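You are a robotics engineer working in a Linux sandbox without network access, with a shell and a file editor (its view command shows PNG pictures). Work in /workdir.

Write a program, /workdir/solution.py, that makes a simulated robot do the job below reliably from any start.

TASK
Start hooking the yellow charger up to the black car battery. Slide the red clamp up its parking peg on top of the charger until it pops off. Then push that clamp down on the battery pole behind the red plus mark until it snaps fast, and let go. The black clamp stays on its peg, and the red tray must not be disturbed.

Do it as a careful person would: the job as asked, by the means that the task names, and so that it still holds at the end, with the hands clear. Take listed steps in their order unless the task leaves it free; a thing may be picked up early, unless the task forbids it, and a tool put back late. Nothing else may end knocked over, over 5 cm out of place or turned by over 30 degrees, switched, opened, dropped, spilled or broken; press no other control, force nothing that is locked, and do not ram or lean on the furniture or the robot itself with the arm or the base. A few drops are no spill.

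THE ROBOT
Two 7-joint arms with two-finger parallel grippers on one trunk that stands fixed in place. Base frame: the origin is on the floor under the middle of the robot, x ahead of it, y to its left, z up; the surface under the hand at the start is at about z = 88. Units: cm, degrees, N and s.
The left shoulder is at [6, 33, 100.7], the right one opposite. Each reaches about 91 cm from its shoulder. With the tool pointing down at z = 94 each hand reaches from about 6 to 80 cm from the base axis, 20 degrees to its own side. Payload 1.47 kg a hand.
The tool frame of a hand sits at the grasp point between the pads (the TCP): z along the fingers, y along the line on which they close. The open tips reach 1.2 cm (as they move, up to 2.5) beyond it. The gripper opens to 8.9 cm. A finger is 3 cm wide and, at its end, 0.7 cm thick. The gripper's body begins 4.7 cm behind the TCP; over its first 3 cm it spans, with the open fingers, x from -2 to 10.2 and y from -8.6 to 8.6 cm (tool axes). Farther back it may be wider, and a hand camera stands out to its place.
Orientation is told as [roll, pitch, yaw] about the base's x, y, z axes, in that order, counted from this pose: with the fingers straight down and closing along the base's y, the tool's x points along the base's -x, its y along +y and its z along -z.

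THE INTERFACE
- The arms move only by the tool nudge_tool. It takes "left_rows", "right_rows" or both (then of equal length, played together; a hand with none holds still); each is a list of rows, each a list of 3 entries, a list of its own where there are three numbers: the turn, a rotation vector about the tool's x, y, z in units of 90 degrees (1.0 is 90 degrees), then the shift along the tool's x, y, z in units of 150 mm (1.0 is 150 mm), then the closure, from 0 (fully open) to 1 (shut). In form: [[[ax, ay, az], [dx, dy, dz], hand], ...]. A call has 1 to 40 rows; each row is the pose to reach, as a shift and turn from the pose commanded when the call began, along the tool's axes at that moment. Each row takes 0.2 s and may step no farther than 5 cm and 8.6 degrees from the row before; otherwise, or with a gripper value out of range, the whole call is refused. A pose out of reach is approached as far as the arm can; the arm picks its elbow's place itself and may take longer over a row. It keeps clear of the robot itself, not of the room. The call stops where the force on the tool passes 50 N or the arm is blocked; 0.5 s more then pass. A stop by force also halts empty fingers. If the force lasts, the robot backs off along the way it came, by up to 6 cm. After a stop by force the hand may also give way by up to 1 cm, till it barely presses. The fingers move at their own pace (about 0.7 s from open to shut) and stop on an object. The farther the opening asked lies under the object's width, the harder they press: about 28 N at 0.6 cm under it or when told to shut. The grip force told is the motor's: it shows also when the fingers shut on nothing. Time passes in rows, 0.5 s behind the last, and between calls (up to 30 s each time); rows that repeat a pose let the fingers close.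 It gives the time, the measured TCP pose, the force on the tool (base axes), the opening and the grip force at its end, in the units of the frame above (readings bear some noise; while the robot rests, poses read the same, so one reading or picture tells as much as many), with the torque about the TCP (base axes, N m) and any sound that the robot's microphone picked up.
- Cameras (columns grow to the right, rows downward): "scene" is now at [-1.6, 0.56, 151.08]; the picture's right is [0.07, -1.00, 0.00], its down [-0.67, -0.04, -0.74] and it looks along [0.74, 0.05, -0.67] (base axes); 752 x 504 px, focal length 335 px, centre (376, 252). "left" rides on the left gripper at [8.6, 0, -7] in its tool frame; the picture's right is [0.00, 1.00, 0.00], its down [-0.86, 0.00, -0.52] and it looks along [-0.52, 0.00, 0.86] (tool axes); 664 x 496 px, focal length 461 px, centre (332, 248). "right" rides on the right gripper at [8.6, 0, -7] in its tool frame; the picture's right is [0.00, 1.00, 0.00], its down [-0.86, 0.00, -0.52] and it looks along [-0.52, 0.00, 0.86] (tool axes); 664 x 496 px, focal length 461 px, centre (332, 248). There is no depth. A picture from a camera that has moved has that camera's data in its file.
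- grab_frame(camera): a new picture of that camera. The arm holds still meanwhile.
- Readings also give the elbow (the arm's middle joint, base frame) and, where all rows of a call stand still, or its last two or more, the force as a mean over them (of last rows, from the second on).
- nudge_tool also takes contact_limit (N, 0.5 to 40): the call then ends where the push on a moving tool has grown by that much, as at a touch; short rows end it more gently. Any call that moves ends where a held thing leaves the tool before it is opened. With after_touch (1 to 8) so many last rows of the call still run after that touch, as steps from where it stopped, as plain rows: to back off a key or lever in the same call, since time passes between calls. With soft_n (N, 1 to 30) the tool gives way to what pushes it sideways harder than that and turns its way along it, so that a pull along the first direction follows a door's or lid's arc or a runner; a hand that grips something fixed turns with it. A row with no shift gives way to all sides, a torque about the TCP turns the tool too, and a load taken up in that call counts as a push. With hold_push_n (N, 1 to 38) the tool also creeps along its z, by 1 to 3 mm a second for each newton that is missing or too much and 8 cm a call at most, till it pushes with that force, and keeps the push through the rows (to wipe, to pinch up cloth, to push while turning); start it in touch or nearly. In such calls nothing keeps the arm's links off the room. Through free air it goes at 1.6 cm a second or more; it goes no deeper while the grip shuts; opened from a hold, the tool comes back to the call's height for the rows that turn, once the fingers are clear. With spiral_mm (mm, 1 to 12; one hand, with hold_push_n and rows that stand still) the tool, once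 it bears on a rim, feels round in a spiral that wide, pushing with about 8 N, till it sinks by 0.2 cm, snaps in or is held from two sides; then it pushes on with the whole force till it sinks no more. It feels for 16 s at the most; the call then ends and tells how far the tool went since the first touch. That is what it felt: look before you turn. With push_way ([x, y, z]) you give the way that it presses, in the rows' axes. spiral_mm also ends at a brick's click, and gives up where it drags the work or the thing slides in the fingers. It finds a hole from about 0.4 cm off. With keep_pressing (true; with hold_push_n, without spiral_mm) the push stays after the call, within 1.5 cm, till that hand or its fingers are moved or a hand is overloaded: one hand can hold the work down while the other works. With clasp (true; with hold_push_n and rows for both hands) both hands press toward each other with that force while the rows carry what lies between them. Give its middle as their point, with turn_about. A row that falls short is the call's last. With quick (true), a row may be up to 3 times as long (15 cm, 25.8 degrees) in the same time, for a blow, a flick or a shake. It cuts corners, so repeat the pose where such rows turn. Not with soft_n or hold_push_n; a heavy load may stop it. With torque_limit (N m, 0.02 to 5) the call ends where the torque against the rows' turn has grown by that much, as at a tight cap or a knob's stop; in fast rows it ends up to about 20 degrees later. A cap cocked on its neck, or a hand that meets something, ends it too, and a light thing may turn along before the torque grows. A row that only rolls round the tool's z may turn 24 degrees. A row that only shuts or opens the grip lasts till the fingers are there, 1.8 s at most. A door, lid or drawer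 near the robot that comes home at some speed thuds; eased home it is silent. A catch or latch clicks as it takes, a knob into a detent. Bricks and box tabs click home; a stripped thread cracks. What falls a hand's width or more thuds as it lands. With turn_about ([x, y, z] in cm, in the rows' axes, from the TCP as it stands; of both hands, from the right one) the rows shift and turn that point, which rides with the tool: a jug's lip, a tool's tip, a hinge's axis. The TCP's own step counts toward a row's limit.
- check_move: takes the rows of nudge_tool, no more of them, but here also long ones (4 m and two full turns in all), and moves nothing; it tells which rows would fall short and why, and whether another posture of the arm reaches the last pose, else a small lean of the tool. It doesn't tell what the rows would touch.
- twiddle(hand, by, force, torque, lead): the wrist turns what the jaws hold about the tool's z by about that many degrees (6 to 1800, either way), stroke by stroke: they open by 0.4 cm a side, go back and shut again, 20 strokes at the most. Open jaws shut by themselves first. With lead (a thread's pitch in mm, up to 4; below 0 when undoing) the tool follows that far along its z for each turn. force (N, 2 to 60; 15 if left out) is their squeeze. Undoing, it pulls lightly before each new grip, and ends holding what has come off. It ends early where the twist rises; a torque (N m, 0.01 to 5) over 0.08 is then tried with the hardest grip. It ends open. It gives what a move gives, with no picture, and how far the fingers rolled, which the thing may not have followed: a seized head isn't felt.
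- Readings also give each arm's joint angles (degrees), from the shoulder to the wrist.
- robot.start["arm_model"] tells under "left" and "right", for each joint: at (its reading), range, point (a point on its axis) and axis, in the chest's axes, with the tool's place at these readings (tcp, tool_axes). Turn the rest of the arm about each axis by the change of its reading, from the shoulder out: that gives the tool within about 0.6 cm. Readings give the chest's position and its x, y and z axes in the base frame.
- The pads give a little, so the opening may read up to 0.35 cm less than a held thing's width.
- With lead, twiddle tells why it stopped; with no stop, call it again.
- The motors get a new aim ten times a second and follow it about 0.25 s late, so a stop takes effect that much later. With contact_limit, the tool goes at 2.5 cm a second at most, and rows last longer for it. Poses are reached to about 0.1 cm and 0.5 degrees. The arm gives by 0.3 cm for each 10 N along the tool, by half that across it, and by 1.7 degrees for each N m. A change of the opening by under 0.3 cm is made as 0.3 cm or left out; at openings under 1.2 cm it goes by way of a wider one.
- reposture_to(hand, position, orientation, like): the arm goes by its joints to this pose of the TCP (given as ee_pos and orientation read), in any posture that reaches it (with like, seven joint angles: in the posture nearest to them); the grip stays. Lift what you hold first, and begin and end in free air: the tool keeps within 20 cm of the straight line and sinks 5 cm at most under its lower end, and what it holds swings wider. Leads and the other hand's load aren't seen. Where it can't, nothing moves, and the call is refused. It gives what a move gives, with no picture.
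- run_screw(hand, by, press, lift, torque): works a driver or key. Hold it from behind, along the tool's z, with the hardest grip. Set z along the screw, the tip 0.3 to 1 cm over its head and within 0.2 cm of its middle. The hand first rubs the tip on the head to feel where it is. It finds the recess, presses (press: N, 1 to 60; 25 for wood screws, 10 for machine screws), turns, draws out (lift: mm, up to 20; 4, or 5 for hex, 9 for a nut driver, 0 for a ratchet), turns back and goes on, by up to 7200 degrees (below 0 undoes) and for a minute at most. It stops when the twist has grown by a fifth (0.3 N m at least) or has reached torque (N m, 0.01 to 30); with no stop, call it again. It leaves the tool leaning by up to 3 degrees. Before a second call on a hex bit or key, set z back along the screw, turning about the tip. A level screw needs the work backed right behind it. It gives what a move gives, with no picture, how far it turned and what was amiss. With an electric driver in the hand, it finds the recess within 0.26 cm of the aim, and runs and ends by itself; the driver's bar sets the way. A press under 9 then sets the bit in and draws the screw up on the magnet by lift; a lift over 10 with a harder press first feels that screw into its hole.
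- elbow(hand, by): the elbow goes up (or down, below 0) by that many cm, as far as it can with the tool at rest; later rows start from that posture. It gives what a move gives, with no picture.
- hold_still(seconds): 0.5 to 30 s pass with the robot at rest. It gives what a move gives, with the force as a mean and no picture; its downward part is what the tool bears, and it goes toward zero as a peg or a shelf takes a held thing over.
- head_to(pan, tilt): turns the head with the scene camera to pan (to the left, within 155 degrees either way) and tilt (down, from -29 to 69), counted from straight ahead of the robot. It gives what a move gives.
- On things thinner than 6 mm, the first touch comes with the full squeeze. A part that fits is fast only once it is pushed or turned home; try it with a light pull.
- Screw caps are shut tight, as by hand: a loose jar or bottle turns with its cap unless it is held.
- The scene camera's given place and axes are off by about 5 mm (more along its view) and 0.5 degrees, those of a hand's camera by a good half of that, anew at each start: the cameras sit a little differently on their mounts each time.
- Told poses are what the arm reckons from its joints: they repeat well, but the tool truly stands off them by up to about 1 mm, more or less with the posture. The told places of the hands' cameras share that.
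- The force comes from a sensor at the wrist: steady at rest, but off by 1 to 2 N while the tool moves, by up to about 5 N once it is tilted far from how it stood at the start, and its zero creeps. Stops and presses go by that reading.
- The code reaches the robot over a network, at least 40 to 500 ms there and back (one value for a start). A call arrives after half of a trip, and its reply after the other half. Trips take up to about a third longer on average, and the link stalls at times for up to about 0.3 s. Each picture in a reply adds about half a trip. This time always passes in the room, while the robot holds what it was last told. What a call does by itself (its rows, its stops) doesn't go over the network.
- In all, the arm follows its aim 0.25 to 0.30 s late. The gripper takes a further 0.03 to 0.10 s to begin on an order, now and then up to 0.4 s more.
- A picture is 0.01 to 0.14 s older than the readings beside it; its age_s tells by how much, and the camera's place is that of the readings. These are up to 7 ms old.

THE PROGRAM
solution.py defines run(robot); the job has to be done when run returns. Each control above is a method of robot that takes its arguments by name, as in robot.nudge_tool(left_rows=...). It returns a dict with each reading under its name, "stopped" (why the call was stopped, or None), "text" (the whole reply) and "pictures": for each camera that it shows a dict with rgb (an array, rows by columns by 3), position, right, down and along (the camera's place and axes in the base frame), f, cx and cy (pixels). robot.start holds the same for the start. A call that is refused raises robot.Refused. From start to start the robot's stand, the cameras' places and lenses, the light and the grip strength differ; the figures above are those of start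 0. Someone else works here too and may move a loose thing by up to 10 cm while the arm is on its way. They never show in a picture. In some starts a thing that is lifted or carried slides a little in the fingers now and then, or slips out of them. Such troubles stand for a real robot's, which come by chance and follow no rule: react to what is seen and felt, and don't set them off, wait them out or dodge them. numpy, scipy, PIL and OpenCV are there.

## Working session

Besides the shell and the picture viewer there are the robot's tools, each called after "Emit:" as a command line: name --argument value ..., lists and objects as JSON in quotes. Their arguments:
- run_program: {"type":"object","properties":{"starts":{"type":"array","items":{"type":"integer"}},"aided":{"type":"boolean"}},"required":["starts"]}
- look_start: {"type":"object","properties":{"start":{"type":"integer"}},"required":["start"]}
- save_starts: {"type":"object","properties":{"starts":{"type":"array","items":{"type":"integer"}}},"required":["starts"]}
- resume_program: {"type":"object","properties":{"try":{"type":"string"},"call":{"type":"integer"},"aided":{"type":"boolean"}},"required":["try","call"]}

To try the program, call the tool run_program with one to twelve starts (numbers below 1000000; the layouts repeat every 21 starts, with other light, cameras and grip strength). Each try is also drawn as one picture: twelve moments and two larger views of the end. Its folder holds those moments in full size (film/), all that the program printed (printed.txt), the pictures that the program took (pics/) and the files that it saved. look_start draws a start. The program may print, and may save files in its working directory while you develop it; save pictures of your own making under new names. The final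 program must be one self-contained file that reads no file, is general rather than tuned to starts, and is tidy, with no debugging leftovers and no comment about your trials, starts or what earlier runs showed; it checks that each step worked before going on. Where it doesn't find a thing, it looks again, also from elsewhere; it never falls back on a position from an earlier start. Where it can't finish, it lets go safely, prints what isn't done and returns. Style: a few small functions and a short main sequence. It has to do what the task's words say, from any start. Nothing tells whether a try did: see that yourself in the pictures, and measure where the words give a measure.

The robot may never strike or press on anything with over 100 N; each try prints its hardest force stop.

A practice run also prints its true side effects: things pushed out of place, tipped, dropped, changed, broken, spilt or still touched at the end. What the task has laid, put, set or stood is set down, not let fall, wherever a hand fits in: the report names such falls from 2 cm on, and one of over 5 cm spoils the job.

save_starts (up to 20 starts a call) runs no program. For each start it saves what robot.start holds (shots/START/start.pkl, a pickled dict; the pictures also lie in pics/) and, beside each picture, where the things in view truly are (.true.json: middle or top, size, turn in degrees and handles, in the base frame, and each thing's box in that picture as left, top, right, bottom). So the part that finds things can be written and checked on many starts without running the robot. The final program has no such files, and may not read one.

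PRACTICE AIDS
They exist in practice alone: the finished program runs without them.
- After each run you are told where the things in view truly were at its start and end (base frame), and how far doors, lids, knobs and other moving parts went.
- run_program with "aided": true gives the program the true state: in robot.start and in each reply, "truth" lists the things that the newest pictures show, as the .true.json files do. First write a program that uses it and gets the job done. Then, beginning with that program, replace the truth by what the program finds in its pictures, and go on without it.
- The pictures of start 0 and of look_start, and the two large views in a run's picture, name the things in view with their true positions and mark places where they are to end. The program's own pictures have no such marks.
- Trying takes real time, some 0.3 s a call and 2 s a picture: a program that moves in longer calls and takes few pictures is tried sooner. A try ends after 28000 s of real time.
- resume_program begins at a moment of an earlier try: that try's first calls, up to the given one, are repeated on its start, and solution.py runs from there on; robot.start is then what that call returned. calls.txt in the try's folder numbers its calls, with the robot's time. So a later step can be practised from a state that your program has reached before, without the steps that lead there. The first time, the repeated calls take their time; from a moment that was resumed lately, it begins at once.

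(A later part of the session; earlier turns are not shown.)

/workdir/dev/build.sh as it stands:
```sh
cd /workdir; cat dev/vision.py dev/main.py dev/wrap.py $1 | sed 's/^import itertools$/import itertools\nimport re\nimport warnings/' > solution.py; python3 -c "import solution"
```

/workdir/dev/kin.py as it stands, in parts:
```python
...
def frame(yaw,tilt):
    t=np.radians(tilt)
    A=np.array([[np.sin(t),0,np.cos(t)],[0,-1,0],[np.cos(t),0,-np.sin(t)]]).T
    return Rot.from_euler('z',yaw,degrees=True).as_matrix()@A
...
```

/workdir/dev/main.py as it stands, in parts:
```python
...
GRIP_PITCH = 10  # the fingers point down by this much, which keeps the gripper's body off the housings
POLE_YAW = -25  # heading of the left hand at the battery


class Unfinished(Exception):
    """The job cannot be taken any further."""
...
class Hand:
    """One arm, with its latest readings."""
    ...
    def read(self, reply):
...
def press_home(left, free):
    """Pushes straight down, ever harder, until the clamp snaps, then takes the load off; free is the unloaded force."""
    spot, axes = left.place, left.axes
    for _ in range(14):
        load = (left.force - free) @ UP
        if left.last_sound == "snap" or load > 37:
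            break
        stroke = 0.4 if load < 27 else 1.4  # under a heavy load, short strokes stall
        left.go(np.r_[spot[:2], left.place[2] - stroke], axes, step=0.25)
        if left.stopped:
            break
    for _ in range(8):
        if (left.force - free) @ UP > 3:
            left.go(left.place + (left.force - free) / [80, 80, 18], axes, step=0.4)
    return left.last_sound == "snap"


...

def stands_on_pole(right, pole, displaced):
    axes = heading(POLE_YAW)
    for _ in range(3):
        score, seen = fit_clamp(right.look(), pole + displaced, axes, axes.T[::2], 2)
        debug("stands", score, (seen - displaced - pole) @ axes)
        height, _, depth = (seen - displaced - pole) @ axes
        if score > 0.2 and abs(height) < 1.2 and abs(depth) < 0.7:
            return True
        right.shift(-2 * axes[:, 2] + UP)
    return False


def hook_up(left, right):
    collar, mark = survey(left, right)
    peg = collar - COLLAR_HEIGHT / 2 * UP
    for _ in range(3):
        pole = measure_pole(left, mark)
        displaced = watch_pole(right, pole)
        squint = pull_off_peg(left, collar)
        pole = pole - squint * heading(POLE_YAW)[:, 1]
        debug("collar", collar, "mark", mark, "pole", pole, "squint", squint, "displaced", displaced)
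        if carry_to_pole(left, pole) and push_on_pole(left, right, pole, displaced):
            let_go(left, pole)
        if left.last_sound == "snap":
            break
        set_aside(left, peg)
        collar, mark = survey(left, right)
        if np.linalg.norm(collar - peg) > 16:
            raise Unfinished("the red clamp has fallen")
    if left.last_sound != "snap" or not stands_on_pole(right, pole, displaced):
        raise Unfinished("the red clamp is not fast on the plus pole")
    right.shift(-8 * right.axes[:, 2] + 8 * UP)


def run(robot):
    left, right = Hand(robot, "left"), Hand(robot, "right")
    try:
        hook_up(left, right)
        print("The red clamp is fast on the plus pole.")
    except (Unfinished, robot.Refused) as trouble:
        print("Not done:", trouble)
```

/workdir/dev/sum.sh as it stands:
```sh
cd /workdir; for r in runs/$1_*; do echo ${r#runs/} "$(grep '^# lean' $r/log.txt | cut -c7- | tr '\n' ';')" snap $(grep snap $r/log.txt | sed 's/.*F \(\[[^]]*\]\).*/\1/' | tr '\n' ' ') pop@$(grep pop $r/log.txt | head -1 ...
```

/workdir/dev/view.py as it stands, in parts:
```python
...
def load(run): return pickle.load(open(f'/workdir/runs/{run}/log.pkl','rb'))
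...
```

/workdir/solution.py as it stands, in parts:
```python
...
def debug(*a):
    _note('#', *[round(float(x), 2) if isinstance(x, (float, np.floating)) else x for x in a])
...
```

View /tmp/a.png

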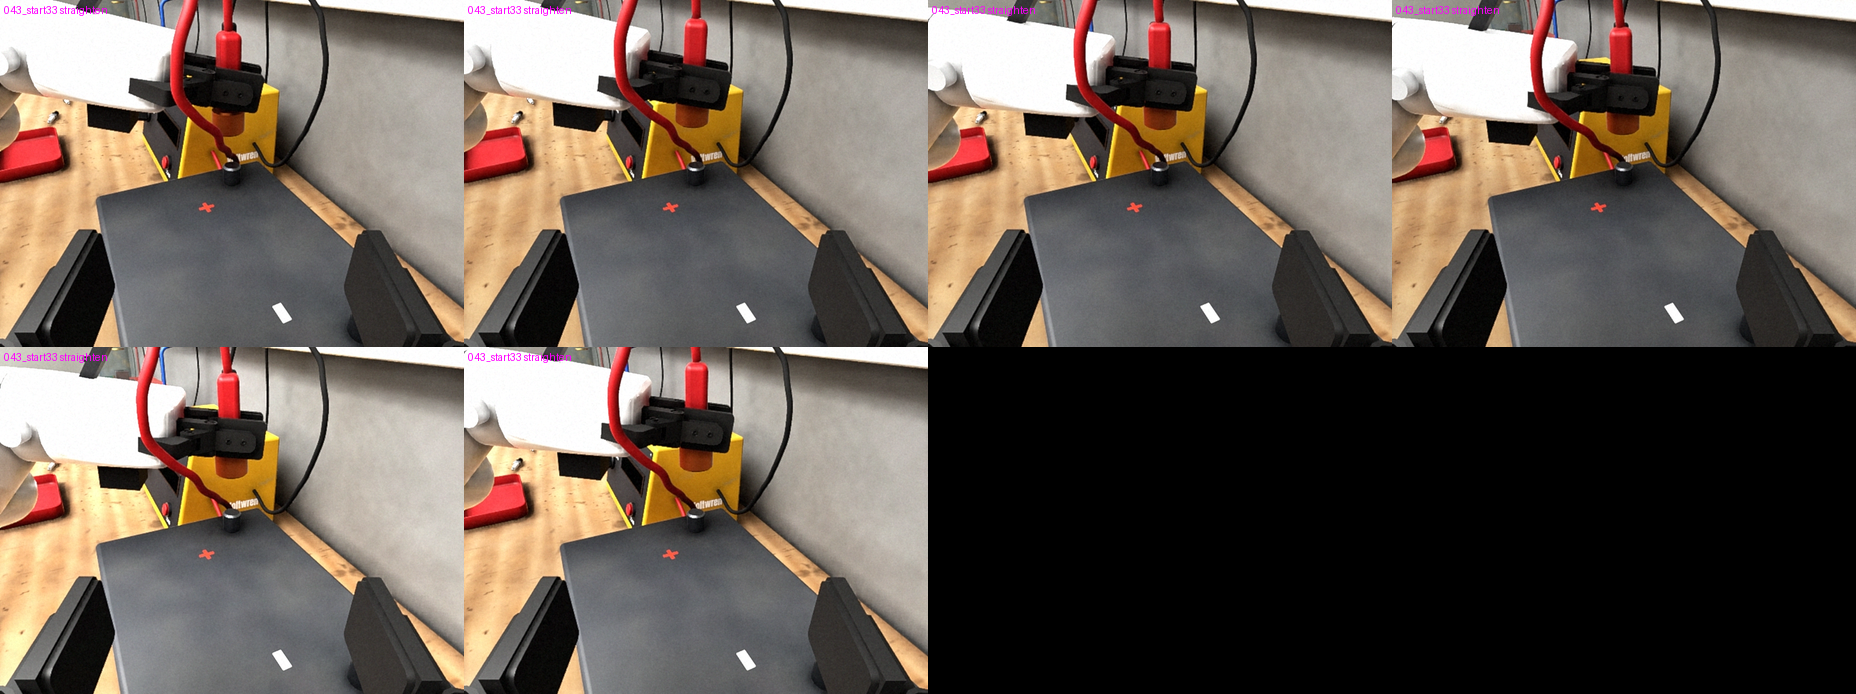

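```bash
cd /workdir && python3 - <<'E'
m=open('dev/main.py').read()
m=m.replace('''        stroke = 0.4 if load < 27 else 1.4  # under a heavy load, short strokes stall
''','''        stroke = 0.4 if load < 21 else (39 - load) / STIFFNESS  # short strokes stall under a heavy load
''')
m=m.replace('''POLE_YAW = -25  # heading of the left hand at the battery
''','''POLE_YAW = -25  # heading of the left hand at the battery
STIFFNESS = 8.5  # N for each cm by which the level hand is told to go lower than it can
''')
m=m.replace('''        print("Not done:", trouble)''','''        print(f"Not done: the red clamp is not known to be fast on the plus pole, as {trouble}.")''')
m=m.replace('''        raise Unfinished("the red clamp is not fast on the plus pole")''','''        raise Unfinished("it was not heard to snap and seen to stand there")''')
m=m.replace('''def stands_on_pole(right, pole, displaced):
''','''def stands_on_pole(right, pole, displaced):
    """Whether the right camera sees the clamp upright on the pole."""
''')
m=m.replace('''def hook_up(left, right):
''','''def hook_up(left, right):
    """Peg to pole; a clamp that slips or won't snap is stood on the charger and taken afresh."""
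''')
open('dev/main.py','w').write(m)
E
cat > dev/final.sh <<'E'
cd /workdir
{ cat <<'H'
"""Pulls the charger's red clamp off its parking peg and snaps it onto the battery's plus pole.

The left hand, held level, does the work; the right hand's camera watches the pole from the side.
Lengths are in cm, angles in degrees and forces in N, in the robot's base frame.
"""
H
cat dev/vision.py dev/main.py | sed 's/^import itertools$/import itertools\nimport re\nimport warnings/' | grep -v '^ *debug('; } > solution.py
python3 -c "import solution"
E
sh dev/build.sh
```

```text
(no output)
```

Emit:
run_program --starts '[62,63,64,65,66,67,68,69,70,71,72,73]'

```text
start 62: the program ran to its end; ended at 82 s after 46 calls; force stops 0; side effects: none; picture: runs/044_start62/film.png
truly, at the start (base frame, cm): plus clamp peg middle [79.6, 17.0, 108.0], turned -90.0 degrees; battery plus pole middle [68.6, -16.0, 106.5], turned -90.0 degrees; minus clamp middle [79.6, 9.0, 113.3], turned -90.0 degrees; parts tray middle [42.6, 37.0, 89.5], turned -86.0 degrees
truly, at the end (base frame, cm): plus clamp peg middle [79.6, 17.0, 108.0], turned -90.0 degrees; battery plus pole middle [68.6, -16.0, 106.5], turned -90.0 degrees; minus clamp middle [79.6, 9.0, 113.3], turned -90.0 degrees; parts tray middle [42.6, 37.0, 89.5], turned -86.0 degrees; plus lead middle [67.7, -13.5, 109.5]; plus clamp middle [68.6, -16.0, 111.8], turned -115.0 degrees; minus lead middle [82.1, -3.1, 112.9]; charger mode switch middle [68.0, 29.0, 97.5], turned to 0.0 degrees (shut 0.0, open 120.0)
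truly, parts that move: charger mode switch turns from 0 (shut) to 120 (open) degrees: 0 at the start, 0 to 0 on the way, 0 at the end; load test key slides from 0 (shut) to 4 (open) mm: -0 at the start, -0 to -0 on the way, -0 at the end; ignition key slides from 0 (shut) to 4 (open) mm: -0 at the start, -0 to -0 on the way, -0 at the end
The red clamp is fast on the plus pole.

start 63: the program ran to its end; ended at 84 s after 43 calls; force stops 0; side effects: none; picture: runs/044_start63/film.png
truly, at the start (base frame, cm): plus clamp peg middle [79.6, 12.0, 108.0], turned -90.0 degrees; battery plus pole middle [68.6, -21.0, 106.5], turned -90.0 degrees; minus clamp middle [79.6, 4.0, 113.3], turned -90.0 degrees; parts tray middle [42.6, 32.0, 89.5], turned -86.0 degrees; chamber air valve middle [59.0, 60.4, 101.8], turned to -0.0 degrees (shut 0.0, open 90.0)
truly, at the end (base frame, cm): plus clamp peg middle [79.6, 12.0, 108.0], turned -90.0 degrees; battery plus pole middle [68.6, -21.0, 106.5], turned -90.0 degrees; minus clamp middle [79.6, 4.0, 113.3], turned -90.0 degrees; parts tray middle [42.6, 32.0, 89.5], turned -86.0 degrees; plus lead middle [67.2, -18.1, 109.4]; plus clamp middle [68.6, -21.0, 111.8], turned -115.0 degrees; minus lead middle [82.1, -8.1, 112.9]; charger mode switch middle [68.0, 24.0, 97.5], turned to 0.0 degrees (shut 0.0, open 120.0); spray can middle [80.9, -42.3, 157.7], turned -86.0 degrees; spray can middle [80.9, -50.6, 157.7], turned -93.0 degrees; spray can middle [80.3, -33.4, 157.7], turned -90.0 degrees
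truly, parts that move: chamber air valve turns from 0 (shut) to 90 (open) degrees: -0 at the start, -0 to -0 on the way, -0 at the end; charger mode switch turns from 0 (shut) to 120 (open) degrees: 0 at the start, 0 to 0 on the way, 0 at the end; load test key slides from 0 (shut) to 4 (open) mm: -0 at the start, -0 to -0 on the way, -0 at the end
The red clamp is fast on the plus pole.

start 64: the program ran to its end; ended at 86 s after 46 calls; force stops 0; side effects: none; picture: runs/044_start64/film.png
truly, at the start (base frame, cm): plus clamp peg middle [84.6, 17.0, 108.0], turned -90.0 degrees; battery plus pole middle [73.6, -16.0, 106.5], turned -90.0 degrees; minus clamp middle [84.6, 9.0, 113.3], turned -90.0 degrees; parts tray middle [47.6, 37.0, 89.5], turned -86.0 degrees
truly, at the end (base frame, cm): plus clamp peg middle [84.6, 17.0, 108.0], turned -90.0 degrees; battery plus pole middle [73.6, -16.0, 106.5], turned -90.0 degrees; minus clamp middle [84.6, 9.0, 113.3], turned -90.0 degrees; parts tray middle [47.6, 37.0, 89.5], turned -86.0 degrees; plus lead middle [72.3, -13.2, 109.4]; plus clamp middle [73.6, -16.0, 111.8], turned -114.0 degrees; minus lead middle [87.1, -3.1, 112.9]; load test key middle [72.7, 11.0, 94.2], slid to -0.0 (shut 0.0, open 0.4); charger mode switch middle [73.0, 29.0, 97.5], turned to 0.0 degrees (shut 0.0, open 120.0)
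truly, parts that move: charger mode switch turns from 0 (shut) to 120 (open) degrees: 0 at the start, 0 to 0 on the way, 0 at the end; load test key slides from 0 (shut) to 4 (open) mm: -0 at the start, -0 to -0 on the way, -0 at the end; ignition key slides from 0 (shut) to 4 (open) mm: -0 at the start, -0 to -0 on the way, -0 at the end
The red clamp is fast on the plus pole.

start 65: the program ran to its end; ended at 94 s after 44 calls; force stops 0; side effects: none; picture: runs/044_start65/film.png
truly, at the start (base frame, cm): battery plus pole middle [68.6, -16.0, 106.5], turned -90.0 degrees; minus clamp middle [79.6, 9.0, 113.3], turned -90.0 degrees; parts tray middle [42.6, 37.0, 89.5], turned -86.0 degrees
truly, at the end (base frame, cm): plus clamp peg middle [79.6, 17.0, 108.0], turned -90.0 degrees; battery plus pole middle [68.6, -16.0, 106.5], turned -90.0 degrees; minus clamp middle [79.6, 9.0, 113.3], turned -90.0 degrees; parts tray middle [42.6, 37.0, 89.5], turned -86.0 degrees; plus lead middle [66.5, -12.8, 109.3]; plus clamp middle [68.6, -16.0, 111.8], turned -115.0 degrees; minus lead middle [82.1, -3.1, 112.9]; load test key middle [67.7, 11.0, 94.2], slid to -0.0 (shut 0.0, open 0.4); charger mode switch middle [68.0, 29.0, 97.5], turned to 0.0 degrees (shut 0.0, open 120.0); spray can middle [80.9, -37.3, 157.7], turned -86.0 degrees; spray can middle [80.3, -28.4, 157.7], turned -90.0 degrees
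truly, parts that move: load test key slides from 0 (shut) to 4 (open) mm: -0 at the start, -0 to -0 on the way, -0 at the end; charger mode switch turns from 0 (shut) to 120 (open) degrees: 0 at the start, 0 to 0 on the way, 0 at the end
The red clamp is fast on the plus pole.

start 66: the program ran to its end; ended at 91 s after 44 calls; force stops 0; side effects: none; picture: runs/044_start66/film.png
truly, at the start (base frame, cm): plus clamp peg middle [79.6, 12.0, 108.0], turned -90.0 degrees; battery plus pole middle [68.6, -21.0, 106.5], turned -90.0 degrees; minus clamp middle [79.6, 4.0, 113.3], turned -90.0 degrees; parts tray middle [42.6, 32.0, 89.5], turned -86.0 degrees
truly, at the end (base frame, cm): plus clamp peg middle [79.6, 12.0, 108.0], turned -90.0 degrees; battery plus pole middle [68.6, -21.0, 106.5], turned -90.0 degrees; minus clamp middle [79.6, 4.0, 113.3], turned -90.0 degrees; parts tray middle [42.6, 32.0, 89.5], turned -86.0 degrees; plus lead middle [67.8, -18.5, 109.5]; plus clamp middle [68.6, -21.0, 111.8], turned -115.0 degrees; minus lead middle [82.1, -8.1, 112.9]; charger mode switch middle [68.0, 24.0, 97.5], turned to 0.0 degrees (shut 0.0, open 120.0); spray can middle [80.9, -50.6, 157.7], turned -93.0 degrees; spray can middle [80.9, -42.3, 157.7], turned -86.0 degrees; spray can middle [80.3, -33.4, 157.7], turned -90.0 degrees
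truly, parts that move: charger mode switch turns from 0 (shut) to 120 (open) degrees: 0 at the start, 0 to 0 on the way, 0 at the end; load test key slides from 0 (shut) to 4 (open) mm: -0 at the start, -0 to -0 on the way, -0 at the end; ignition key slides from 0 (shut) to 4 (open) mm: -0 at the start, -0 to -0 on the way, -0 at the end; chamber air valve turns from 0 (shut) to 90 (open) degrees: -0 at the start, -0 to -0 on the way, -0 at the end
The red clamp is fast on the plus pole.

start 67: the program ran to its end; ended at 85 s after 44 calls; force stops 0; side effects: none; picture: runs/044_start67/film.png
truly, at the start (base frame, cm): plus clamp peg middle [84.6, 17.0, 108.0], turned -90.0 degrees; battery plus pole middle [73.6, -16.0, 106.5], turned -90.0 degrees; minus clamp middle [84.6, 9.0, 113.3], turned -90.0 degrees; parts tray middle [47.6, 37.0, 89.5], turned -86.0 degrees
truly, at the end (base frame, cm): plus clamp peg middle [84.6, 17.0, 108.0], turned -90.0 degrees; battery plus pole middle [73.6, -16.0, 106.5], turned -90.0 degrees; minus clamp middle [84.6, 9.0, 113.3], turned -90.0 degrees; parts tray middle [47.6, 37.0, 89.5], turned -86.0 degrees; plus lead middle [72.3, -13.1, 109.4]; plus clamp middle [73.6, -16.0, 111.8], turned -115.0 degrees; minus lead middle [87.1, -3.1, 112.9]; charger mode switch middle [73.0, 29.0, 97.5], turned to 0.0 degrees (shut 0.0, open 120.0); spray can middle [85.3, -28.4, 157.7], turned -90.0 degrees
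truly, parts that move: charger mode switch turns from 0 (shut) to 120 (open) degrees: 0 at the start, 0 to 0 on the way, 0 at the end; load test key slides from 0 (shut) to 4 (open) mm: -0 at the start, -0 to -0 on the way, -0 at the end
The red clamp is fast on the plus pole.

start 68: the program ran to its end; ended at 99 s after 43 calls; force stops 0; side effects: none; picture: runs/044_start68/film.png
truly, at the start (base frame, cm): plus clamp peg middle [79.6, 17.0, 108.0], turned -90.0 degrees; battery plus pole middle [68.6, -16.0, 106.5], turned -90.0 degrees; minus clamp middle [79.6, 9.0, 113.3], turned -90.0 degrees; parts tray middle [42.6, 37.0, 89.5], turned -86.0 degrees
truly, at the end (base frame, cm): plus clamp peg middle [79.6, 17.0, 108.0], turned -90.0 degrees; battery plus pole middle [68.6, -16.0, 106.5], turned -90.0 degrees; minus clamp middle [79.6, 9.0, 113.3], turned -90.0 degrees; parts tray middle [42.6, 37.0, 89.5], turned -86.0 degrees; plus lead middle [67.7, -13.5, 109.5]; plus clamp middle [68.6, -16.0, 111.8], turned -114.0 degrees; minus lead middle [82.1, -3.1, 112.9]; load test key middle [67.7, 11.0, 94.2], slid to -0.0 (shut 0.0, open 0.4); charger mode switch middle [68.0, 29.0, 97.5], turned to 0.0 degrees (shut 0.0, open 120.0); spray can middle [80.3, -28.4, 157.7], turned -90.0 degrees
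truly, parts that move: charger mode switch turns from 0 (shut) to 120 (open) degrees: 0 at the start, 0 to 0 on the way, 0 at the end; load test key slides from 0 (shut) to 4 (open) mm: -0 at the start, -0 to -0 on the way, -0 at the end
The red clamp is fast on the plus pole.

start 69: the program ran to its end; ended at 92 s after 45 calls; force stops 0; side effects: none; picture: runs/044_start69/film.png
truly, at the start (base frame, cm): plus clamp peg middle [79.6, 12.0, 108.0], turned -90.0 degrees; battery plus pole middle [68.6, -21.0, 106.5], turned -90.0 degrees; minus clamp middle [79.6, 4.0, 113.3], turned -90.0 degrees; parts tray middle [42.6, 32.0, 89.5], turned -86.0 degrees; chamber air valve middle [59.0, 60.4, 101.8], turned to -0.0 degrees (shut 0.0, open 90.0)
truly, at the end (base frame, cm): plus clamp peg middle [79.6, 12.0, 108.0], turned -90.0 degrees; battery plus pole middle [68.6, -21.0, 106.5], turned -90.0 degrees; minus clamp middle [79.6, 4.0, 113.3], turned -90.0 degrees; parts tray middle [42.6, 32.0, 89.5], turned -86.0 degrees; plus lead middle [67.8, -18.5, 109.5]; plus clamp middle [68.6, -21.0, 111.8], turned -115.0 degrees; minus lead middle [82.1, -8.1, 112.9]; charger mode switch middle [68.0, 24.0, 97.5], turned to 0.0 degrees (shut 0.0, open 120.0)
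truly, parts that move: chamber air valve turns from 0 (shut) to 90 (open) degrees: -0 at the start, -0 to -0 on the way, -0 at the end; charger mode switch turns from 0 (shut) to 120 (open) degrees: 0 at the start, 0 to 0 on the way, 0 at the end; load test key slides from 0 (shut) to 4 (open) mm: -0 at the start, -0 to -0 on the way, -0 at the end; ignition key slides from 0 (shut) to 4 (open) mm: -0 at the start, -0 to -0 on the way, -0 at the end
The red clamp is fast on the plus pole.

start 70: the program ran to its end; ended at 90 s after 46 calls; force stops 0; side effects: none; picture: runs/044_start70/film.png
truly, at the start (base frame, cm): battery plus pole middle [73.6, -16.0, 106.5], turned -90.0 degrees; minus clamp middle [84.6, 9.0, 113.3], turned -90.0 degrees; parts tray middle [47.6, 37.0, 89.5], turned -86.0 degrees
truly, at the end (base frame, cm): plus clamp peg middle [84.6, 17.0, 108.0], turned -90.0 degrees; battery plus pole middle [73.6, -16.0, 106.5], turned -90.0 degrees; minus clamp middle [84.6, 9.0, 113.3], turned -90.0 degrees; parts tray middle [47.6, 37.0, 89.5], turned -86.0 degrees; plus lead middle [72.3, -13.2, 109.4]; plus clamp middle [73.6, -16.0, 111.8], turned -115.0 degrees; minus lead middle [87.1, -3.1, 112.9]; charger mode switch middle [73.0, 29.0, 97.5], turned to 0.0 degrees (shut 0.0, open 120.0); spray can middle [85.9, -45.6, 157.7], turned -93.0 degrees; spray can middle [85.9, -37.3, 157.7], turned -86.0 degrees; spray can middle [85.3, -28.4, 157.7], turned -90.0 degrees
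truly, parts that move: charger mode switch turns from 0 (shut) to 120 (open) degrees: 0 at the start, 0 to 0 on the way, 0 at the end; load test key slides from 0 (shut) to 4 (open) mm: -0 at the start, -0 to -0 on the way, -0 at the end
The red clamp is fast on the plus pole.

start 71: the program ran to its end; ended at 86 s after 45 calls; force stops 0; side effects: none; picture: runs/044_start71/film.png
truly, at the start (base frame, cm): plus clamp peg middle [79.6, 17.0, 108.0], turned -90.0 degrees; battery plus pole middle [68.6, -16.0, 106.5], turned -90.0 degrees; minus clamp middle [79.6, 9.0, 113.3], turned -90.0 degrees; parts tray middle [42.6, 37.0, 89.5], turned -86.0 degrees
truly, at the end (base frame, cm): plus clamp peg middle [79.6, 17.0, 108.0], turned -90.0 degrees; battery plus pole middle [68.6, -16.0, 106.5], turned -90.0 degrees; minus clamp middle [79.6, 9.0, 113.3], turned -90.0 degrees; parts tray middle [42.6, 37.0, 89.5], turned -86.0 degrees; plus lead middle [67.8, -13.5, 109.5]; plus clamp middle [68.6, -16.0, 111.8], turned -114.0 degrees; minus lead middle [82.1, -3.1, 112.9]; load test key middle [67.7, 11.0, 94.2], slid to -0.0 (shut 0.0, open 0.4); charger mode switch middle [68.0, 29.0, 97.5], turned to 0.0 degrees (shut 0.0, open 120.0)
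truly, parts that move: charger mode switch turns from 0 (shut) to 120 (open) degrees: 0 at the start, 0 to 0 on the way, 0 at the end; load test key slides from 0 (shut) to 4 (open) mm: -0 at the start, -0 to -0 on the way, -0 at the end; ignition key slides from 0 (shut) to 4 (open) mm: -0 at the start, -0 to -0 on the way, -0 at the end
The red clamp is fast on the plus pole.

start 72: the program ran to its end; ended at 93 s after 46 calls; force stops 0; side effects: none; picture: runs/044_start72/film.png
truly, at the start (base frame, cm): plus clamp peg middle [79.6, 12.0, 108.0], turned -90.0 degrees; battery plus pole middle [68.6, -21.0, 106.5], turned -90.0 degrees; minus clamp middle [79.6, 4.0, 113.3], turned -90.0 degrees; parts tray middle [42.6, 32.0, 89.5], turned -86.0 degrees
truly, at the end (base frame, cm): plus clamp peg middle [79.6, 12.0, 108.0], turned -90.0 degrees; battery plus pole middle [68.6, -21.0, 106.5], turned -90.0 degrees; minus clamp middle [79.6, 4.0, 113.3], turned -90.0 degrees; parts tray middle [42.6, 32.0, 89.5], turned -86.0 degrees; plus lead middle [67.7, -18.4, 109.5]; plus clamp middle [68.6, -21.0, 111.8], turned -115.0 degrees; minus lead middle [82.1, -8.1, 112.9]; load test key middle [67.7, 6.0, 94.2], slid to -0.0 (shut 0.0, open 0.4); charger mode switch middle [68.0, 24.0, 97.5], turned to 0.0 degrees (shut 0.0, open 120.0); spray can middle [80.9, -42.3, 157.7], turned -86.0 degrees; spray can middle [80.9, -50.6, 157.7], turned -93.0 degrees; spray can middle [80.3, -33.4, 157.7], turned -90.0 degrees
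truly, parts that move: charger mode switch turns from 0 (shut) to 120 (open) degrees: 0 at the start, 0 to 0 on the way, 0 at the end; load test key slides from 0 (shut) to 4 (open) mm: -0 at the start, -0 to -0 on the way, -0 at the end; ignition key slides from 0 (shut) to 4 (open) mm: -0 at the start, -0 to -0 on the way, -0 at the end; chamber air valve turns from 0 (shut) to 90 (open) degrees: -0 at the start, -0 to -0 on the way, -0 at the end
The red clamp is fast on the plus pole.

start 73: the program ran to its end; ended at 93 s after 43 calls; force stops 0; side effects: none; picture: runs/044_start73/film.png
truly, at the start (base frame, cm): plus clamp peg middle [84.6, 17.0, 108.0], turned -90.0 degrees; battery plus pole middle [73.6, -16.0, 106.5], turned -90.0 degrees; minus clamp middle [84.6, 9.0, 113.3], turned -90.0 degrees; parts tray middle [47.6, 37.0, 89.5], turned -86.0 degrees
truly, at the end (base frame, cm): plus clamp peg middle [84.6, 17.0, 108.0], turned -90.0 degrees; battery plus pole middle [73.6, -16.0, 106.5], turned -90.0 degrees; minus clamp middle [84.6, 9.0, 113.3], turned -90.0 degrees; parts tray middle [47.6, 37.0, 89.5], turned -86.0 degrees; plus lead middle [72.7, -13.4, 109.5]; plus clamp middle [73.6, -16.0, 111.8], turned -115.0 degrees; minus lead middle [87.1, -3.1, 112.9]; charger mode switch middle [73.0, 29.0, 97.5], turned to 0.0 degrees (shut 0.0, open 120.0); spray can middle [85.9, -37.3, 157.7], turned -86.0 degrees; spray can middle [85.3, -28.4, 157.7], turned -90.0 degrees
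truly, parts that move: charger mode switch turns from 0 (shut) to 120 (open) degrees: 0 at the start, 0 to 0 on the way, 0 at the end; load test key slides from 0 (shut) to 4 (open) mm: -0 at the start, -0 to -0 on the way, -0 at the end
The red clamp is fast on the plus pole.
```

```bash
cd /workdir && grep -l leant runs/044*/log.txt; grep -h REFUSED runs/044*/log.txt; sh dev/sum.sh 044; grep -c touch runs/044*/log.txt | tr '\n' ' '; grep -h 'survey r\|watch_pole r' runs/044_start6[2-4]/log.txt | cut -c1-200; for s in 63 66 73; do echo == $s; grep 'press_home\|let_go' runs/044_start$s/log.txt | sed 's/ T \[.*\] q \[[^]]*\]//' | cut -c1-170; done
```

```text
REFUSED survey reposture_to it found no way there; nothing moved
REFUSED survey reposture_to it found no way there; nothing moved
044_start62  0.28 [-3.92  0.   -0.29] 0.0; snap [0.1, -0.1, -0.2] pop@118.26 rel [0.1, -0.1, -0.2] stands 0.42 [ 0.46 -0.    0.08]
044_start63  0.26 [-4.38  0.   -0.27] 0.0; snap [-2.1, 1.1, 1.2] pop@117.92 rel [-2.1, 1.1, 1.2] stands 0.39 [0.48 0.   0.02]
044_start64  0.27 [-5.14  0.    0.02] 4.75; 0.33 [-5.12 -0.   -0.3 ] 0.75; snap [-2.1, 0.4, 3.3] pop@118.19 rel [-4.7, 3.3, -0.6] stands 0.41 [ 0.16  0.   -0.06]
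044_start65  0.29 [-4.59 -0.   -0.16] 1.5; snap [5.1, -3.7, 15.6] pop@118.08 rel [0.4, 1.7, 2.0] stands 0.4 [ 0.42 -0.    0.06]
044_start66  0.3 [-4.24  0.   -0.38] 0.0; snap [-1.9, 1.9, 0.4] pop@118.58 rel [-1.9, 1.9, 0.4] stands 0.41 [0.1 0.  0. ]
044_start67  0.24 [-4.47 -0.   -0.31] -1.5; snap [-1.6, -0.1, 1.0] pop@118.1 rel [-1.6, -0.1, 1.0] stands 0.4 [ 0.48 -0.    0.06]
044_start68  0.29 [-4.1   0.   -0.41] 0.0; snap [-0.4, -0.2, 1.7] pop@118.76 rel [-0.4, -0.2, 1.7] stands 0.4 [0.56 0.   0.02]
044_start69  0.32 [-4.32 -0.   -0.18] 0.0; snap [2.7, -0.9, 13.2] pop@118.69 rel [1.6, -1.0, -1.7] stands 0.41 [ 0.38 -0.    0.06]
044_start70  0.29 [-4.64  0.   -0.07] 0.0; snap [2.6, -4.0, 20.2] pop@118.05 rel [-1.5, -2.0, 2.1] stands 0.42 [0.4  0.   0.02]
044_start71  0.3 [-4.34  0.   -0.12] 0.0; snap [1.3, -1.0, 16.5] pop@118.43 rel [0.2, 0.9, 1.8] stands 0.41 [0.38 0.   0.04]
044_start72  0.31 [-4.42  0.   -0.17] 0.0; snap [3.1, -3.7, 21.0] pop@118.44 rel [-3.0, 0.0, 0.6] stands 0.41 [ 0.3  -0.    0.06]
044_start73  0.31 [-4.72 -0.   -0.23] 0.75; snap [1.2, -4.7, 3.3] pop@118.2 rel [1.2, -4.7, 3.3] stands 0.41 [ 0.28 -0.    0.06]
runs/044_start62/log.txt:1 runs/044_start63/log.txt:1 runs/044_start64/log.txt:1 runs/044_start65/log.txt:1 runs/044_start66/log.txt:1 runs/044_start67/log.txt:1 runs/044_start68/log.txt:1 runs/044_start69/log.txt:1 runs/044_start70/log.txt:1 runs/044_start71/log.txt:1 runs/044_start72/log.txt:1 runs/044_start73/log.txt:1 REFUSED survey reposture_to it found no way there; nothing moved
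7 survey r 11.8 [51.98, -36.04, 121.96] F [-0.1, 0.0, -0.8] w 8.88 [25.0, -0.0, 0.2] T [0.05, -0.09, 0.0] q [-21, -36, 1, 143, 106, 47, -112] 
13 watch_pole r 19.4 [59.88, -34.18, 114.34] F [-0.1, 0.0, -0.3] w 8.88 [65.0, 0.0, 0.1] T [0.05, -0.01, -0.01] q [-20, 8, -9, 112, 88, 94, -120] 
1 survey r 3.5 [50.01, -26.03, 123.98] F [0.3, 0.6, -1.4] w 8.88 [15.2, 0.0, 0.1] T [0.13, -0.25, -0.01] q [-14, -46, 21, 142, 129, 18, -115] 
11 watch_pole r 18.5 [60.06, -39.04, 113.91] F [0.1, 0.1, -1.5] w 8.88 [64.7, -0.0, -0.0] T [0.26, -0.05, 0.07] q [-19, 13, -16, 106, 88, 101, -120] 
1 survey r 3.3 [49.99, -26.06, 123.94] F [0.3, -0.4, 0.4] w 8.89 [14.9, -0.1, -0.3] T [0.0, 0.06, 0.06] q [-20, -48, 24, 143, 127, 22, -111] 
11 watch_pole r 18.6 [64.89, -34.2, 113.99] F [0.5, -0.6, 1.0] w 8.89 [65.0, -0.1, 0.6] T [-0.12, 0.06, 0.12] q [-26, 16, 0, 102, 89, 90, -118] 
== 63
31 press_home l 59.5 [68.65, -21.04, 111.5] F [1.0, -0.1, 5.1] w 2.55 [-25.0, 9.5, -0.0] 
32 press_home l 60.8 [68.63, -21.03, 111.5] F [0.9, -0.5, 8.5] w 2.55 [-25.0, 9.1, -0.1] 
33 press_home l 62.0 [68.65, -21.03, 111.49] F [1.7, -0.5, 11.8] w 2.55 [-24.6, 9.5, -0.1] 
34 press_home l 63.2 [68.66, -21.05, 111.49] F [0.4, -0.7, 15.5] w 2.55 [-25.2, 9.7, 0.1] 
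35 press_home l 64.4 [68.64, -21.03, 111.48] F [1.1, -0.9, 18.9] w 2.55 [-25.3, 9.4, 0.0] 
36 press_home l 65.6 [68.65, -21.03, 111.47] F [0.8, -0.3, 22.3] w 2.55 [-24.9, 9.4, -0.1] 
37 press_home l 68.5 [68.7, -21.06, 111.22] F [-2.1, 1.1, 1.2] w 2.55 [-25.0, 8.3, -0.2] ['heard: snap', 'stopped in row 9 (left hand): the arm was blocked; the commanded
38 let_go l 70.4 [68.74, -21.05, 111.21] F [0.0, 0.4, 1.0] w 5.16 [-25.1, 8.3, -0.2] 
39 let_go l 72.8 [63.95, -18.94, 111.09] F [0.5, 0.2, 0.9] w 5.16 [-25.0, 9.8, -0.0] 
40 let_go l 75.8 [65.93, -9.86, 115.1] F [0.1, 0.3, 0.7] w 5.16 [-25.0, 9.8, 0.0] 
41 let_go l 81.6 [55.01, -4.89, 118.07] F [-0.1, 0.1, 0.6] w 5.16 [-25.1, 9.8, 0.0] 
== 66
31 press_home l 63.4 [68.74, -21.39, 112.18] F [1.0, 0.8, 2.9] w 2.56 [-25.2, 9.8, 0.1] 
32 press_home l 64.8 [68.74, -21.39, 112.17] F [0.5, 1.3, 6.2] w 2.56 [-25.2, 9.8, -0.1] 
33 press_home l 66.1 [68.71, -21.35, 112.17] F [1.6, -0.2, 10.1] w 2.56 [-25.3, 9.4, -0.2] 
34 press_home l 67.4 [68.73, -21.38, 112.16] F [1.8, 0.8, 13.2] w 2.56 [-24.9, 9.9, 0.1] 
35 press_home l 68.8 [68.74, -21.38, 112.16] F [0.1, 0.7, 16.6] w 2.56 [-25.4, 9.7, -0.2] 
36 press_home l 70.1 [68.73, -21.41, 112.15] F [0.8, 0.5, 20.4] w 2.56 [-25.1, 9.8, 0.3] 
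37 press_home l 71.5 [68.74, -21.34, 112.14] F [2.6, -1.2, 23.7] w 2.56 [-25.3, 9.9, -0.2] 
38 press_home l 74.5 [68.74, -21.36, 111.95] F [-1.9, 1.9, 0.4] w 2.56 [-25.4, 8.8, 0.0] ['heard: snap', 'stopped in row 9 (left hand): the arm was blocked; the commanded
39 let_go l 76.5 [68.81, -21.4, 111.92] F [0.0, 0.5, 0.3] w 5.12 [-25.4, 8.8, 0.0] 
40 let_go l 79.0 [63.93, -18.95, 111.93] F [-0.1, 0.1, 0.3] w 5.16 [-25.0, 9.8, -0.0] 
41 let_go l 82.2 [65.99, -9.9, 116.02] F [0.1, 0.3, 0.3] w 5.16 [-25.0, 9.8, -0.0] 
42 let_go l 88.1 [55.1, -4.86, 118.99] F [0.0, 0.2, 0.3] w 5.16 [-24.9, 9.8, -0.1] 
== 73
31 press_home l 64.8 [74.36, -16.44, 112.25] F [1.8, -1.9, 5.3] w 2.56 [-24.9, 10.0, 0.1] 
32 press_home l 66.3 [74.36, -16.43, 112.23] F [1.5, -1.6, 8.9] w 2.56 [-24.9, 9.9, 0.1] 
33 press_home l 67.8 [74.35, -16.42, 112.22] F [2.8, -2.3, 12.0] w 2.56 [-25.0, 9.8, -0.0] 
34 press_home l 69.3 [74.35, -16.44, 112.21] F [2.6, -1.8, 15.5] w 2.56 [-24.9, 10.0, 0.3] 
35 press_home l 70.7 [74.36, -16.43, 112.21] F [3.0, -2.3, 19.1] w 2.56 [-25.0, 9.8, -0.1] 
36 press_home l 72.2 [74.36, -16.47, 112.18] F [2.9, -1.8, 22.1] w 2.56 [-24.9, 10.1, 0.2] 
37 press_home l 75.5 [74.41, -16.42, 111.84] F [1.2, -4.7, 3.3] w 2.56 [-24.7, 9.5, -0.0] ['heard: snap', 'stopped in row 10 (left hand): the arm was blocked; the command
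38 let_go l 78.2 [74.44, -16.42, 111.84] F [0.5, -1.9, 0.7] w 5.12 [-24.7, 9.5, -0.1] 
39 let_go l 80.8 [69.59, -14.24, 111.36] F [1.3, -2.3, 1.0] w 5.12 [-24.7, 9.5, -0.1] 
40 let_go l 84.1 [71.57, -5.23, 115.44] F [0.4, -2.2, 0.8] w 5.12 [-24.8, 9.5, -0.0] 
41 let_go l 90.2 [60.77, -0.22, 118.49] F [0.5, -1.9, 1.0] w 5.12 [-24.8, 9.5, -0.0] 
```

View /workdir/runs/044_start73/film.png

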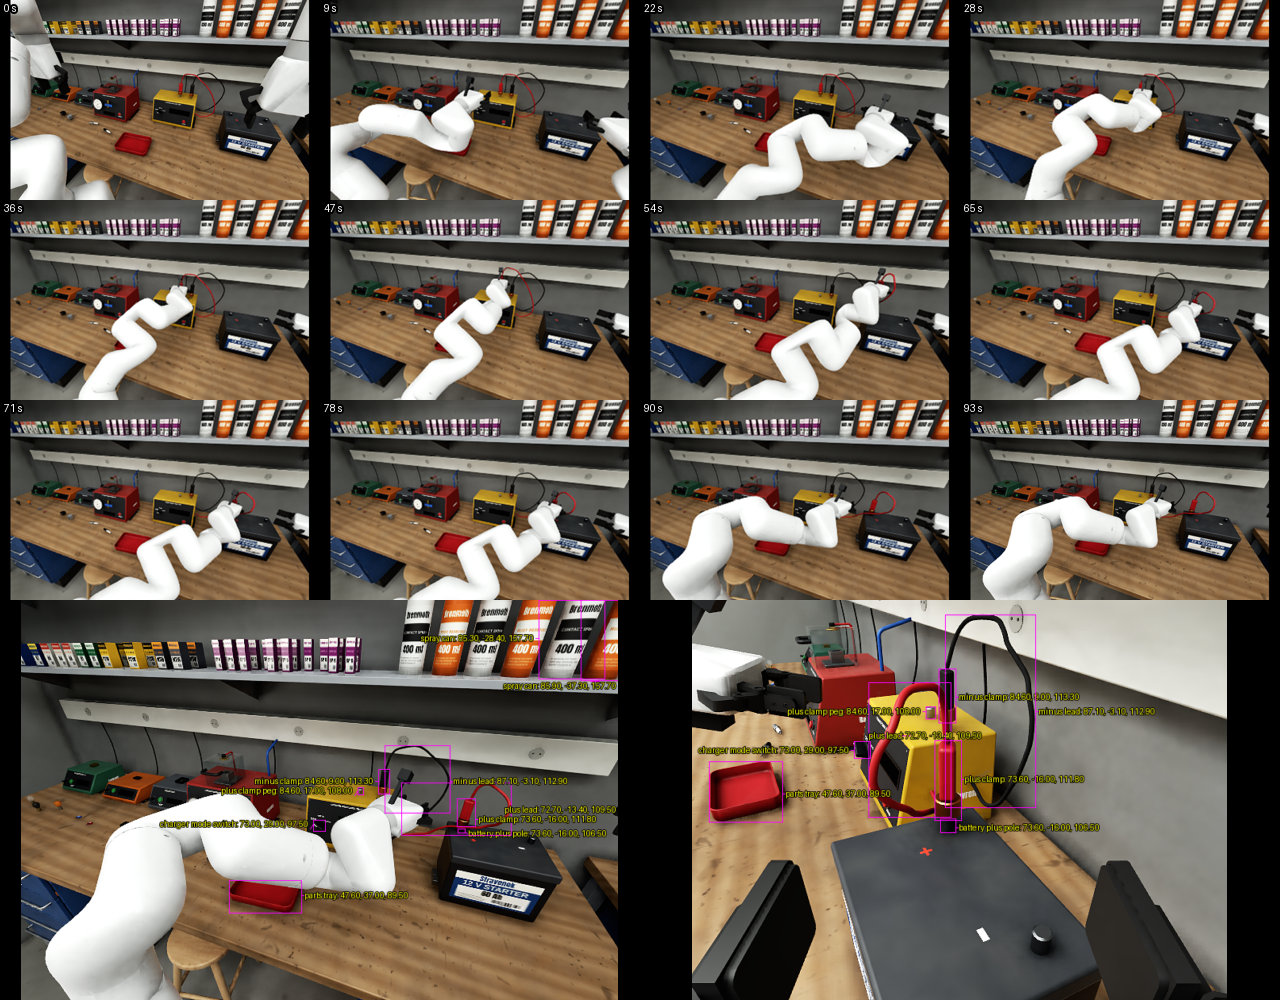

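```bash
cd /workdir && for f in $(grep -l REFUSED runs/0[1-4]*/log.txt); do echo == $f; sed -n '1,/watch_pole/p' $f | sed 's/ F \[.*\] q / q /' | cut -c1-150; done | tail -60; cat > /tmp/e.py <<'E'
import pickle,glob,numpy as np
for d in sorted(glob.glob('shots/*'),key=lambda s:int(s.split('/')[1])):
    s=pickle.load(open(d+'/start.pkl','rb'))
    print(d,s['right_ee_pos'],s['right_orientation'],np.round(s['right_joint angles']),s['left_ee_pos'])
E
python3 /tmp/e.py
```

```text
== runs/015_start23/log.txt
REFUSED survey reposture_to it found no way there; nothing moved
1 survey l 4.9 [53.95, 21.94, 124.02] F [0.9, 0.6, 2.1] w 8.89 [-12.4, 0.0, 0.0] T [0.09, 0.27, -0.25] q6 -57 
3 survey l 7.8 [54.01, -3.03, 121.88] F [1.2, 0.0, 1.1] w 8.89 [-32.1, 0.0, 0.0] T [0.13, 0.12, -0.2] q6 -40 
5 survey l 10.4 [54.04, 3.96, 122.0] F [0.8, 0.5, 2.9] w 8.89 [-0.0, -0.1, 0.0] T [0.03, 0.41, -0.2] q6 -63 
7 survey r 13.9 [52.01, -36.05, 122.02] F [0.1, 0.6, 0.8] w 8.89 [25.0, -0.0, 0.1] T [0.01, 0.13, -0.12] q6 27 
9 measure l 17.0 [60.06, -9.17, 115.21] F [0.6, 0.1, 1.0] w 8.89 [-25.1, 10.0, -0.2] T [0.09, 0.12, -0.16] q6 -37 
11 measure l 19.8 [58.94, -18.61, 114.23] F [0.8, 0.0, 0.8] w 8.89 [-24.9, 10.3, 0.2] T [0.08, 0.1, -0.15] q6 -40 
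13 watch_pole r 23.4 [59.91, -33.85, 114.31] F [0.0, 0.4, 0.6] w 8.89 [65.0, 0.1, -0.1] T [-0.02, 0.03, -0.09] q6 102 
== runs/028_start34/log.txt
1 hook_up l 45.4 [70.58, 17.07, 121.57] q [29, 8, -3, 108, 54, -25, -47] 
2 hook_up l 48.1 [69.63, 0.46, 122.68] q [44, 21, -3, 82, 85, -25, -78] 
3 hook_up l 51.5 [69.66, 0.45, 122.7] q [44, 21, -3, 82, 85, -25, -78] 
# dropped 0.0
4 regain l 52.6 [69.64, 0.49, 124.47] q [42, 22, -1, 75, 98, -25, -93] 
5 regain l 57.5 [66.07, -13.29, 124.27] q [39, 47, 37, 33, 93, -44, -122] ['left hand out of reach, approached as far as the arm can: row 16 (row 16: 
REFUSED regain reposture_to it found no way there; nothing moved
== runs/039_start23/log.txt
REFUSED survey reposture_to it found no way there; nothing moved
1 survey l 4.9 [53.97, 21.97, 124.01] q [96, -45, -46, 141, 48, -57, -73] 
3 survey l 7.8 [54.02, -3.02, 122.0] q [33, -2, 9, 130, 16, -39, -12] 
5 survey l 10.4 [53.98, 3.96, 122.0] q [41, 7, 15, 114, 69, -63, -53] 
7 survey r 13.9 [51.96, -36.03, 122.01] q [15, -40, -23, 141, 101, 27, -119] 
9 measure l 17.2 [60.1, -9.14, 115.19] q [37, 18, 16, 106, 51, -37, -45] 
11 measure l 19.7 [58.94, -18.63, 114.32] q [50, 33, 13, 81, 68, -40, -64] 
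13 watch_pole r 23.1 [60.01, -33.87, 114.12] q [21, 13, -55, 112, 95, 102, -120] 
== runs/044_start62/log.txt
REFUSED survey reposture_to it found no way there; nothing moved
1 survey l 4.5 [53.98, 22.02, 123.98] q [96, -45, -46, 141, 48, -57, -73] 
3 survey l 6.8 [54.04, -3.02, 121.98] q [34, -1, 8, 130, 17, -40, -13] 
5 survey l 8.8 [53.96, 4.01, 122.03] q [42, 7, 15, 114, 70, -63, -54] 
7 survey r 11.8 [51.98, -36.04, 121.96] q [-21, -36, 1, 143, 106, 47, -112] 
9 measure l 14.5 [59.78, -9.4, 115.18] q [38, 18, 15, 106, 52, -38, -45] 
11 measure l 16.4 [58.61, -18.73, 114.24] q [50, 33, 13, 82, 68, -41, -63] 
13 watch_pole r 19.4 [59.88, -34.18, 114.34] q [-20, 8, -9, 112, 88, 94, -120] 
== runs/044_start65/log.txt
1 survey r 3.4 [49.94, -26.09, 123.96] q [-20, -48, 24, 143, 127, 21, -110] 
REFUSED survey reposture_to it found no way there; nothing moved
3 survey l 9.3 [54.0, -3.01, 121.95] q [150, -48, -73, 122, 38, -63, -78] 
5 survey l 13.0 [53.98, 4.02, 121.91] q [39, 7, 17, 115, 68, -63, -53] 
7 measure l 16.0 [60.29, -9.08, 115.32] q [36, 18, 18, 105, 53, -37, -47] 
9 measure l 18.4 [59.02, -18.62, 114.36] q [48, 34, 15, 81, 67, -41, -65] 
11 watch_pole r 22.2 [60.0, -33.73, 114.1] q [-23, 8, -5, 112, 88, 93, -120] 
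shots/0 [29.78, -11.82, 133.02] [0.0, 0.0, -0.1] [  39.   -6.    2.   58.    0.  128. -138.] [29.54, 12.37, 133.12]
shots/1 [30.51, -9.75, 133.04] [0.0, 0.0, -0.1] [  39.   -2.    4.   52.    0.  129. -137.] [27.37, 53.14, 133.06]
shots/2 [30.2, -10.66, 133.01] [0.1, 0.0, 0.0] [  32.   -4.    9.   55.    1.  128. -138.] [28.52, 14.46, 133.08]
shots/3 [27.28, -16.77, 133.02] [0.0, 0.1, 0.0] [  48.  -16.   -7.   67.   -2.  129. -140.] [28.66, 51.63, 133.06]
shots/4 [28.83, -14.02, 133.01] [0.0, 0.1, 0.0] [  44.  -10.   -3.   62.   -1.  128. -140.] [27.35, 53.16, 133.07]
shots/5 [30.54, -9.69, 133.05] [0.0, 0.0, -0.1] [  39.   -1.    4.   52.    0.  129. -136.] [27.36, 53.16, 133.04]
shots/6 [28.91, -13.84, 133.06] [0.0, 0.0, 0.0] [  42.  -10.   -1.   62.   -0.  128. -140.] [29.34, 13.0, 133.05]
shots/7 [30.26, -10.54, 132.96] [-0.1, 0.1, -0.1] [  39.   -3.    3.   55.    0.  129. -137.] [27.36, 53.12, 133.03]
shots/8 [28.75, -14.14, 133.05] [0.0, 0.0, 0.0] [  42.  -10.   -1.   62.   -0.  128. -140.] [28.26, 15.16, 133.06]
shots/9 [29.23, -13.19, 133.04] [0.0, 0.0, -0.1] [  37.   -9.    2.   60.    0.  128. -140.] [29.45, 12.58, 133.05]
shots/10 [30.51, -9.6, 133.01] [0.0, 0.1, 0.0] [  31.   -1.   12.   52.    0.  129. -137.] [28.79, 14.03, 135.43]
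shots/11 [30.13, -10.91, 133.0] [0.0, 0.1, 0.0] [  41.   -4.    2.   56.    0.  129. -138.] [28.78, 14.0, 133.07]
shots/12 [28.47, -14.84, 133.12] [0.1, -0.1, -0.2] [  41.  -12.   -2.   64.   -0.  128. -140.] [28.51, 14.57, 133.04]
shots/13 [28.97, -13.8, 133.06] [0.0, 0.1, -0.2] [  42.  -10.   -1.   62.   -0.  128. -140.] [28.59, 14.41, 133.04]
shots/14 [29.57, -12.24, 133.11] [0.1, -0.1, 0.0] [  36.   -7.    4.   58.    1.  128. -139.] [27.39, 53.12, 133.05]
shots/15 [29.46, -12.57, 133.03] [0.0, 0.0, 0.0] [  36.   -7.    4.   59.    1.  128. -140.] [27.38, 53.13, 133.02]
shots/16 [30.36, -10.2, 133.04] [0.0, 0.0, 0.0] [  42.   -3.    1.   54.    0.  129. -137.] [27.41, 53.18, 133.16]
shots/17 [30.63, -9.42, 133.06] [0.0, 0.0, -0.1] [  40.   -1.    4.   52.    0.  129. -136.] [27.37, 53.15, 133.01]
shots/18 [28.34, -14.81, 133.02] [-0.1, 0.0, 0.0] [  51.  -12.   -8.   64.   -2.  128. -138.] [27.39, 53.17, 133.05]
shots/19 [29.33, -12.92, 133.08] [0.0, 0.0, 0.0] [  42.   -8.   -1.   60.   -0.  128. -139.] [27.34, 53.16, 133.03]
shots/20 [30.17, -10.83, 133.02] [0.0, 0.0, 0.0] [  41.   -4.    2.   55.    0.  128. -138.] [27.33, 53.18, 133.06]
shots/21 [27.18, -17.01, 133.05] [0.1, 0.0, -0.1] [  49.  -16.   -7.   67.   -2.  129. -140.] [28.67, 51.67, 133.05]
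shots/22 [28.74, -14.19, 132.98] [0.0, 0.0, -0.1] [  52.  -11.   -9.   63.   -2.  128. -138.] [27.34, 53.22, 133.05]
```

```bash
cd /workdir && cat > dev/x5.py <<'E'

# the right hand's lookouts are all refused
_rep = Hand.reposture
Hand.reposture = lambda self, place, axes: self.side == "left" and _rep(self, place, axes)
E
sh dev/build.sh dev/x5.py
```

```text
(no output)
```

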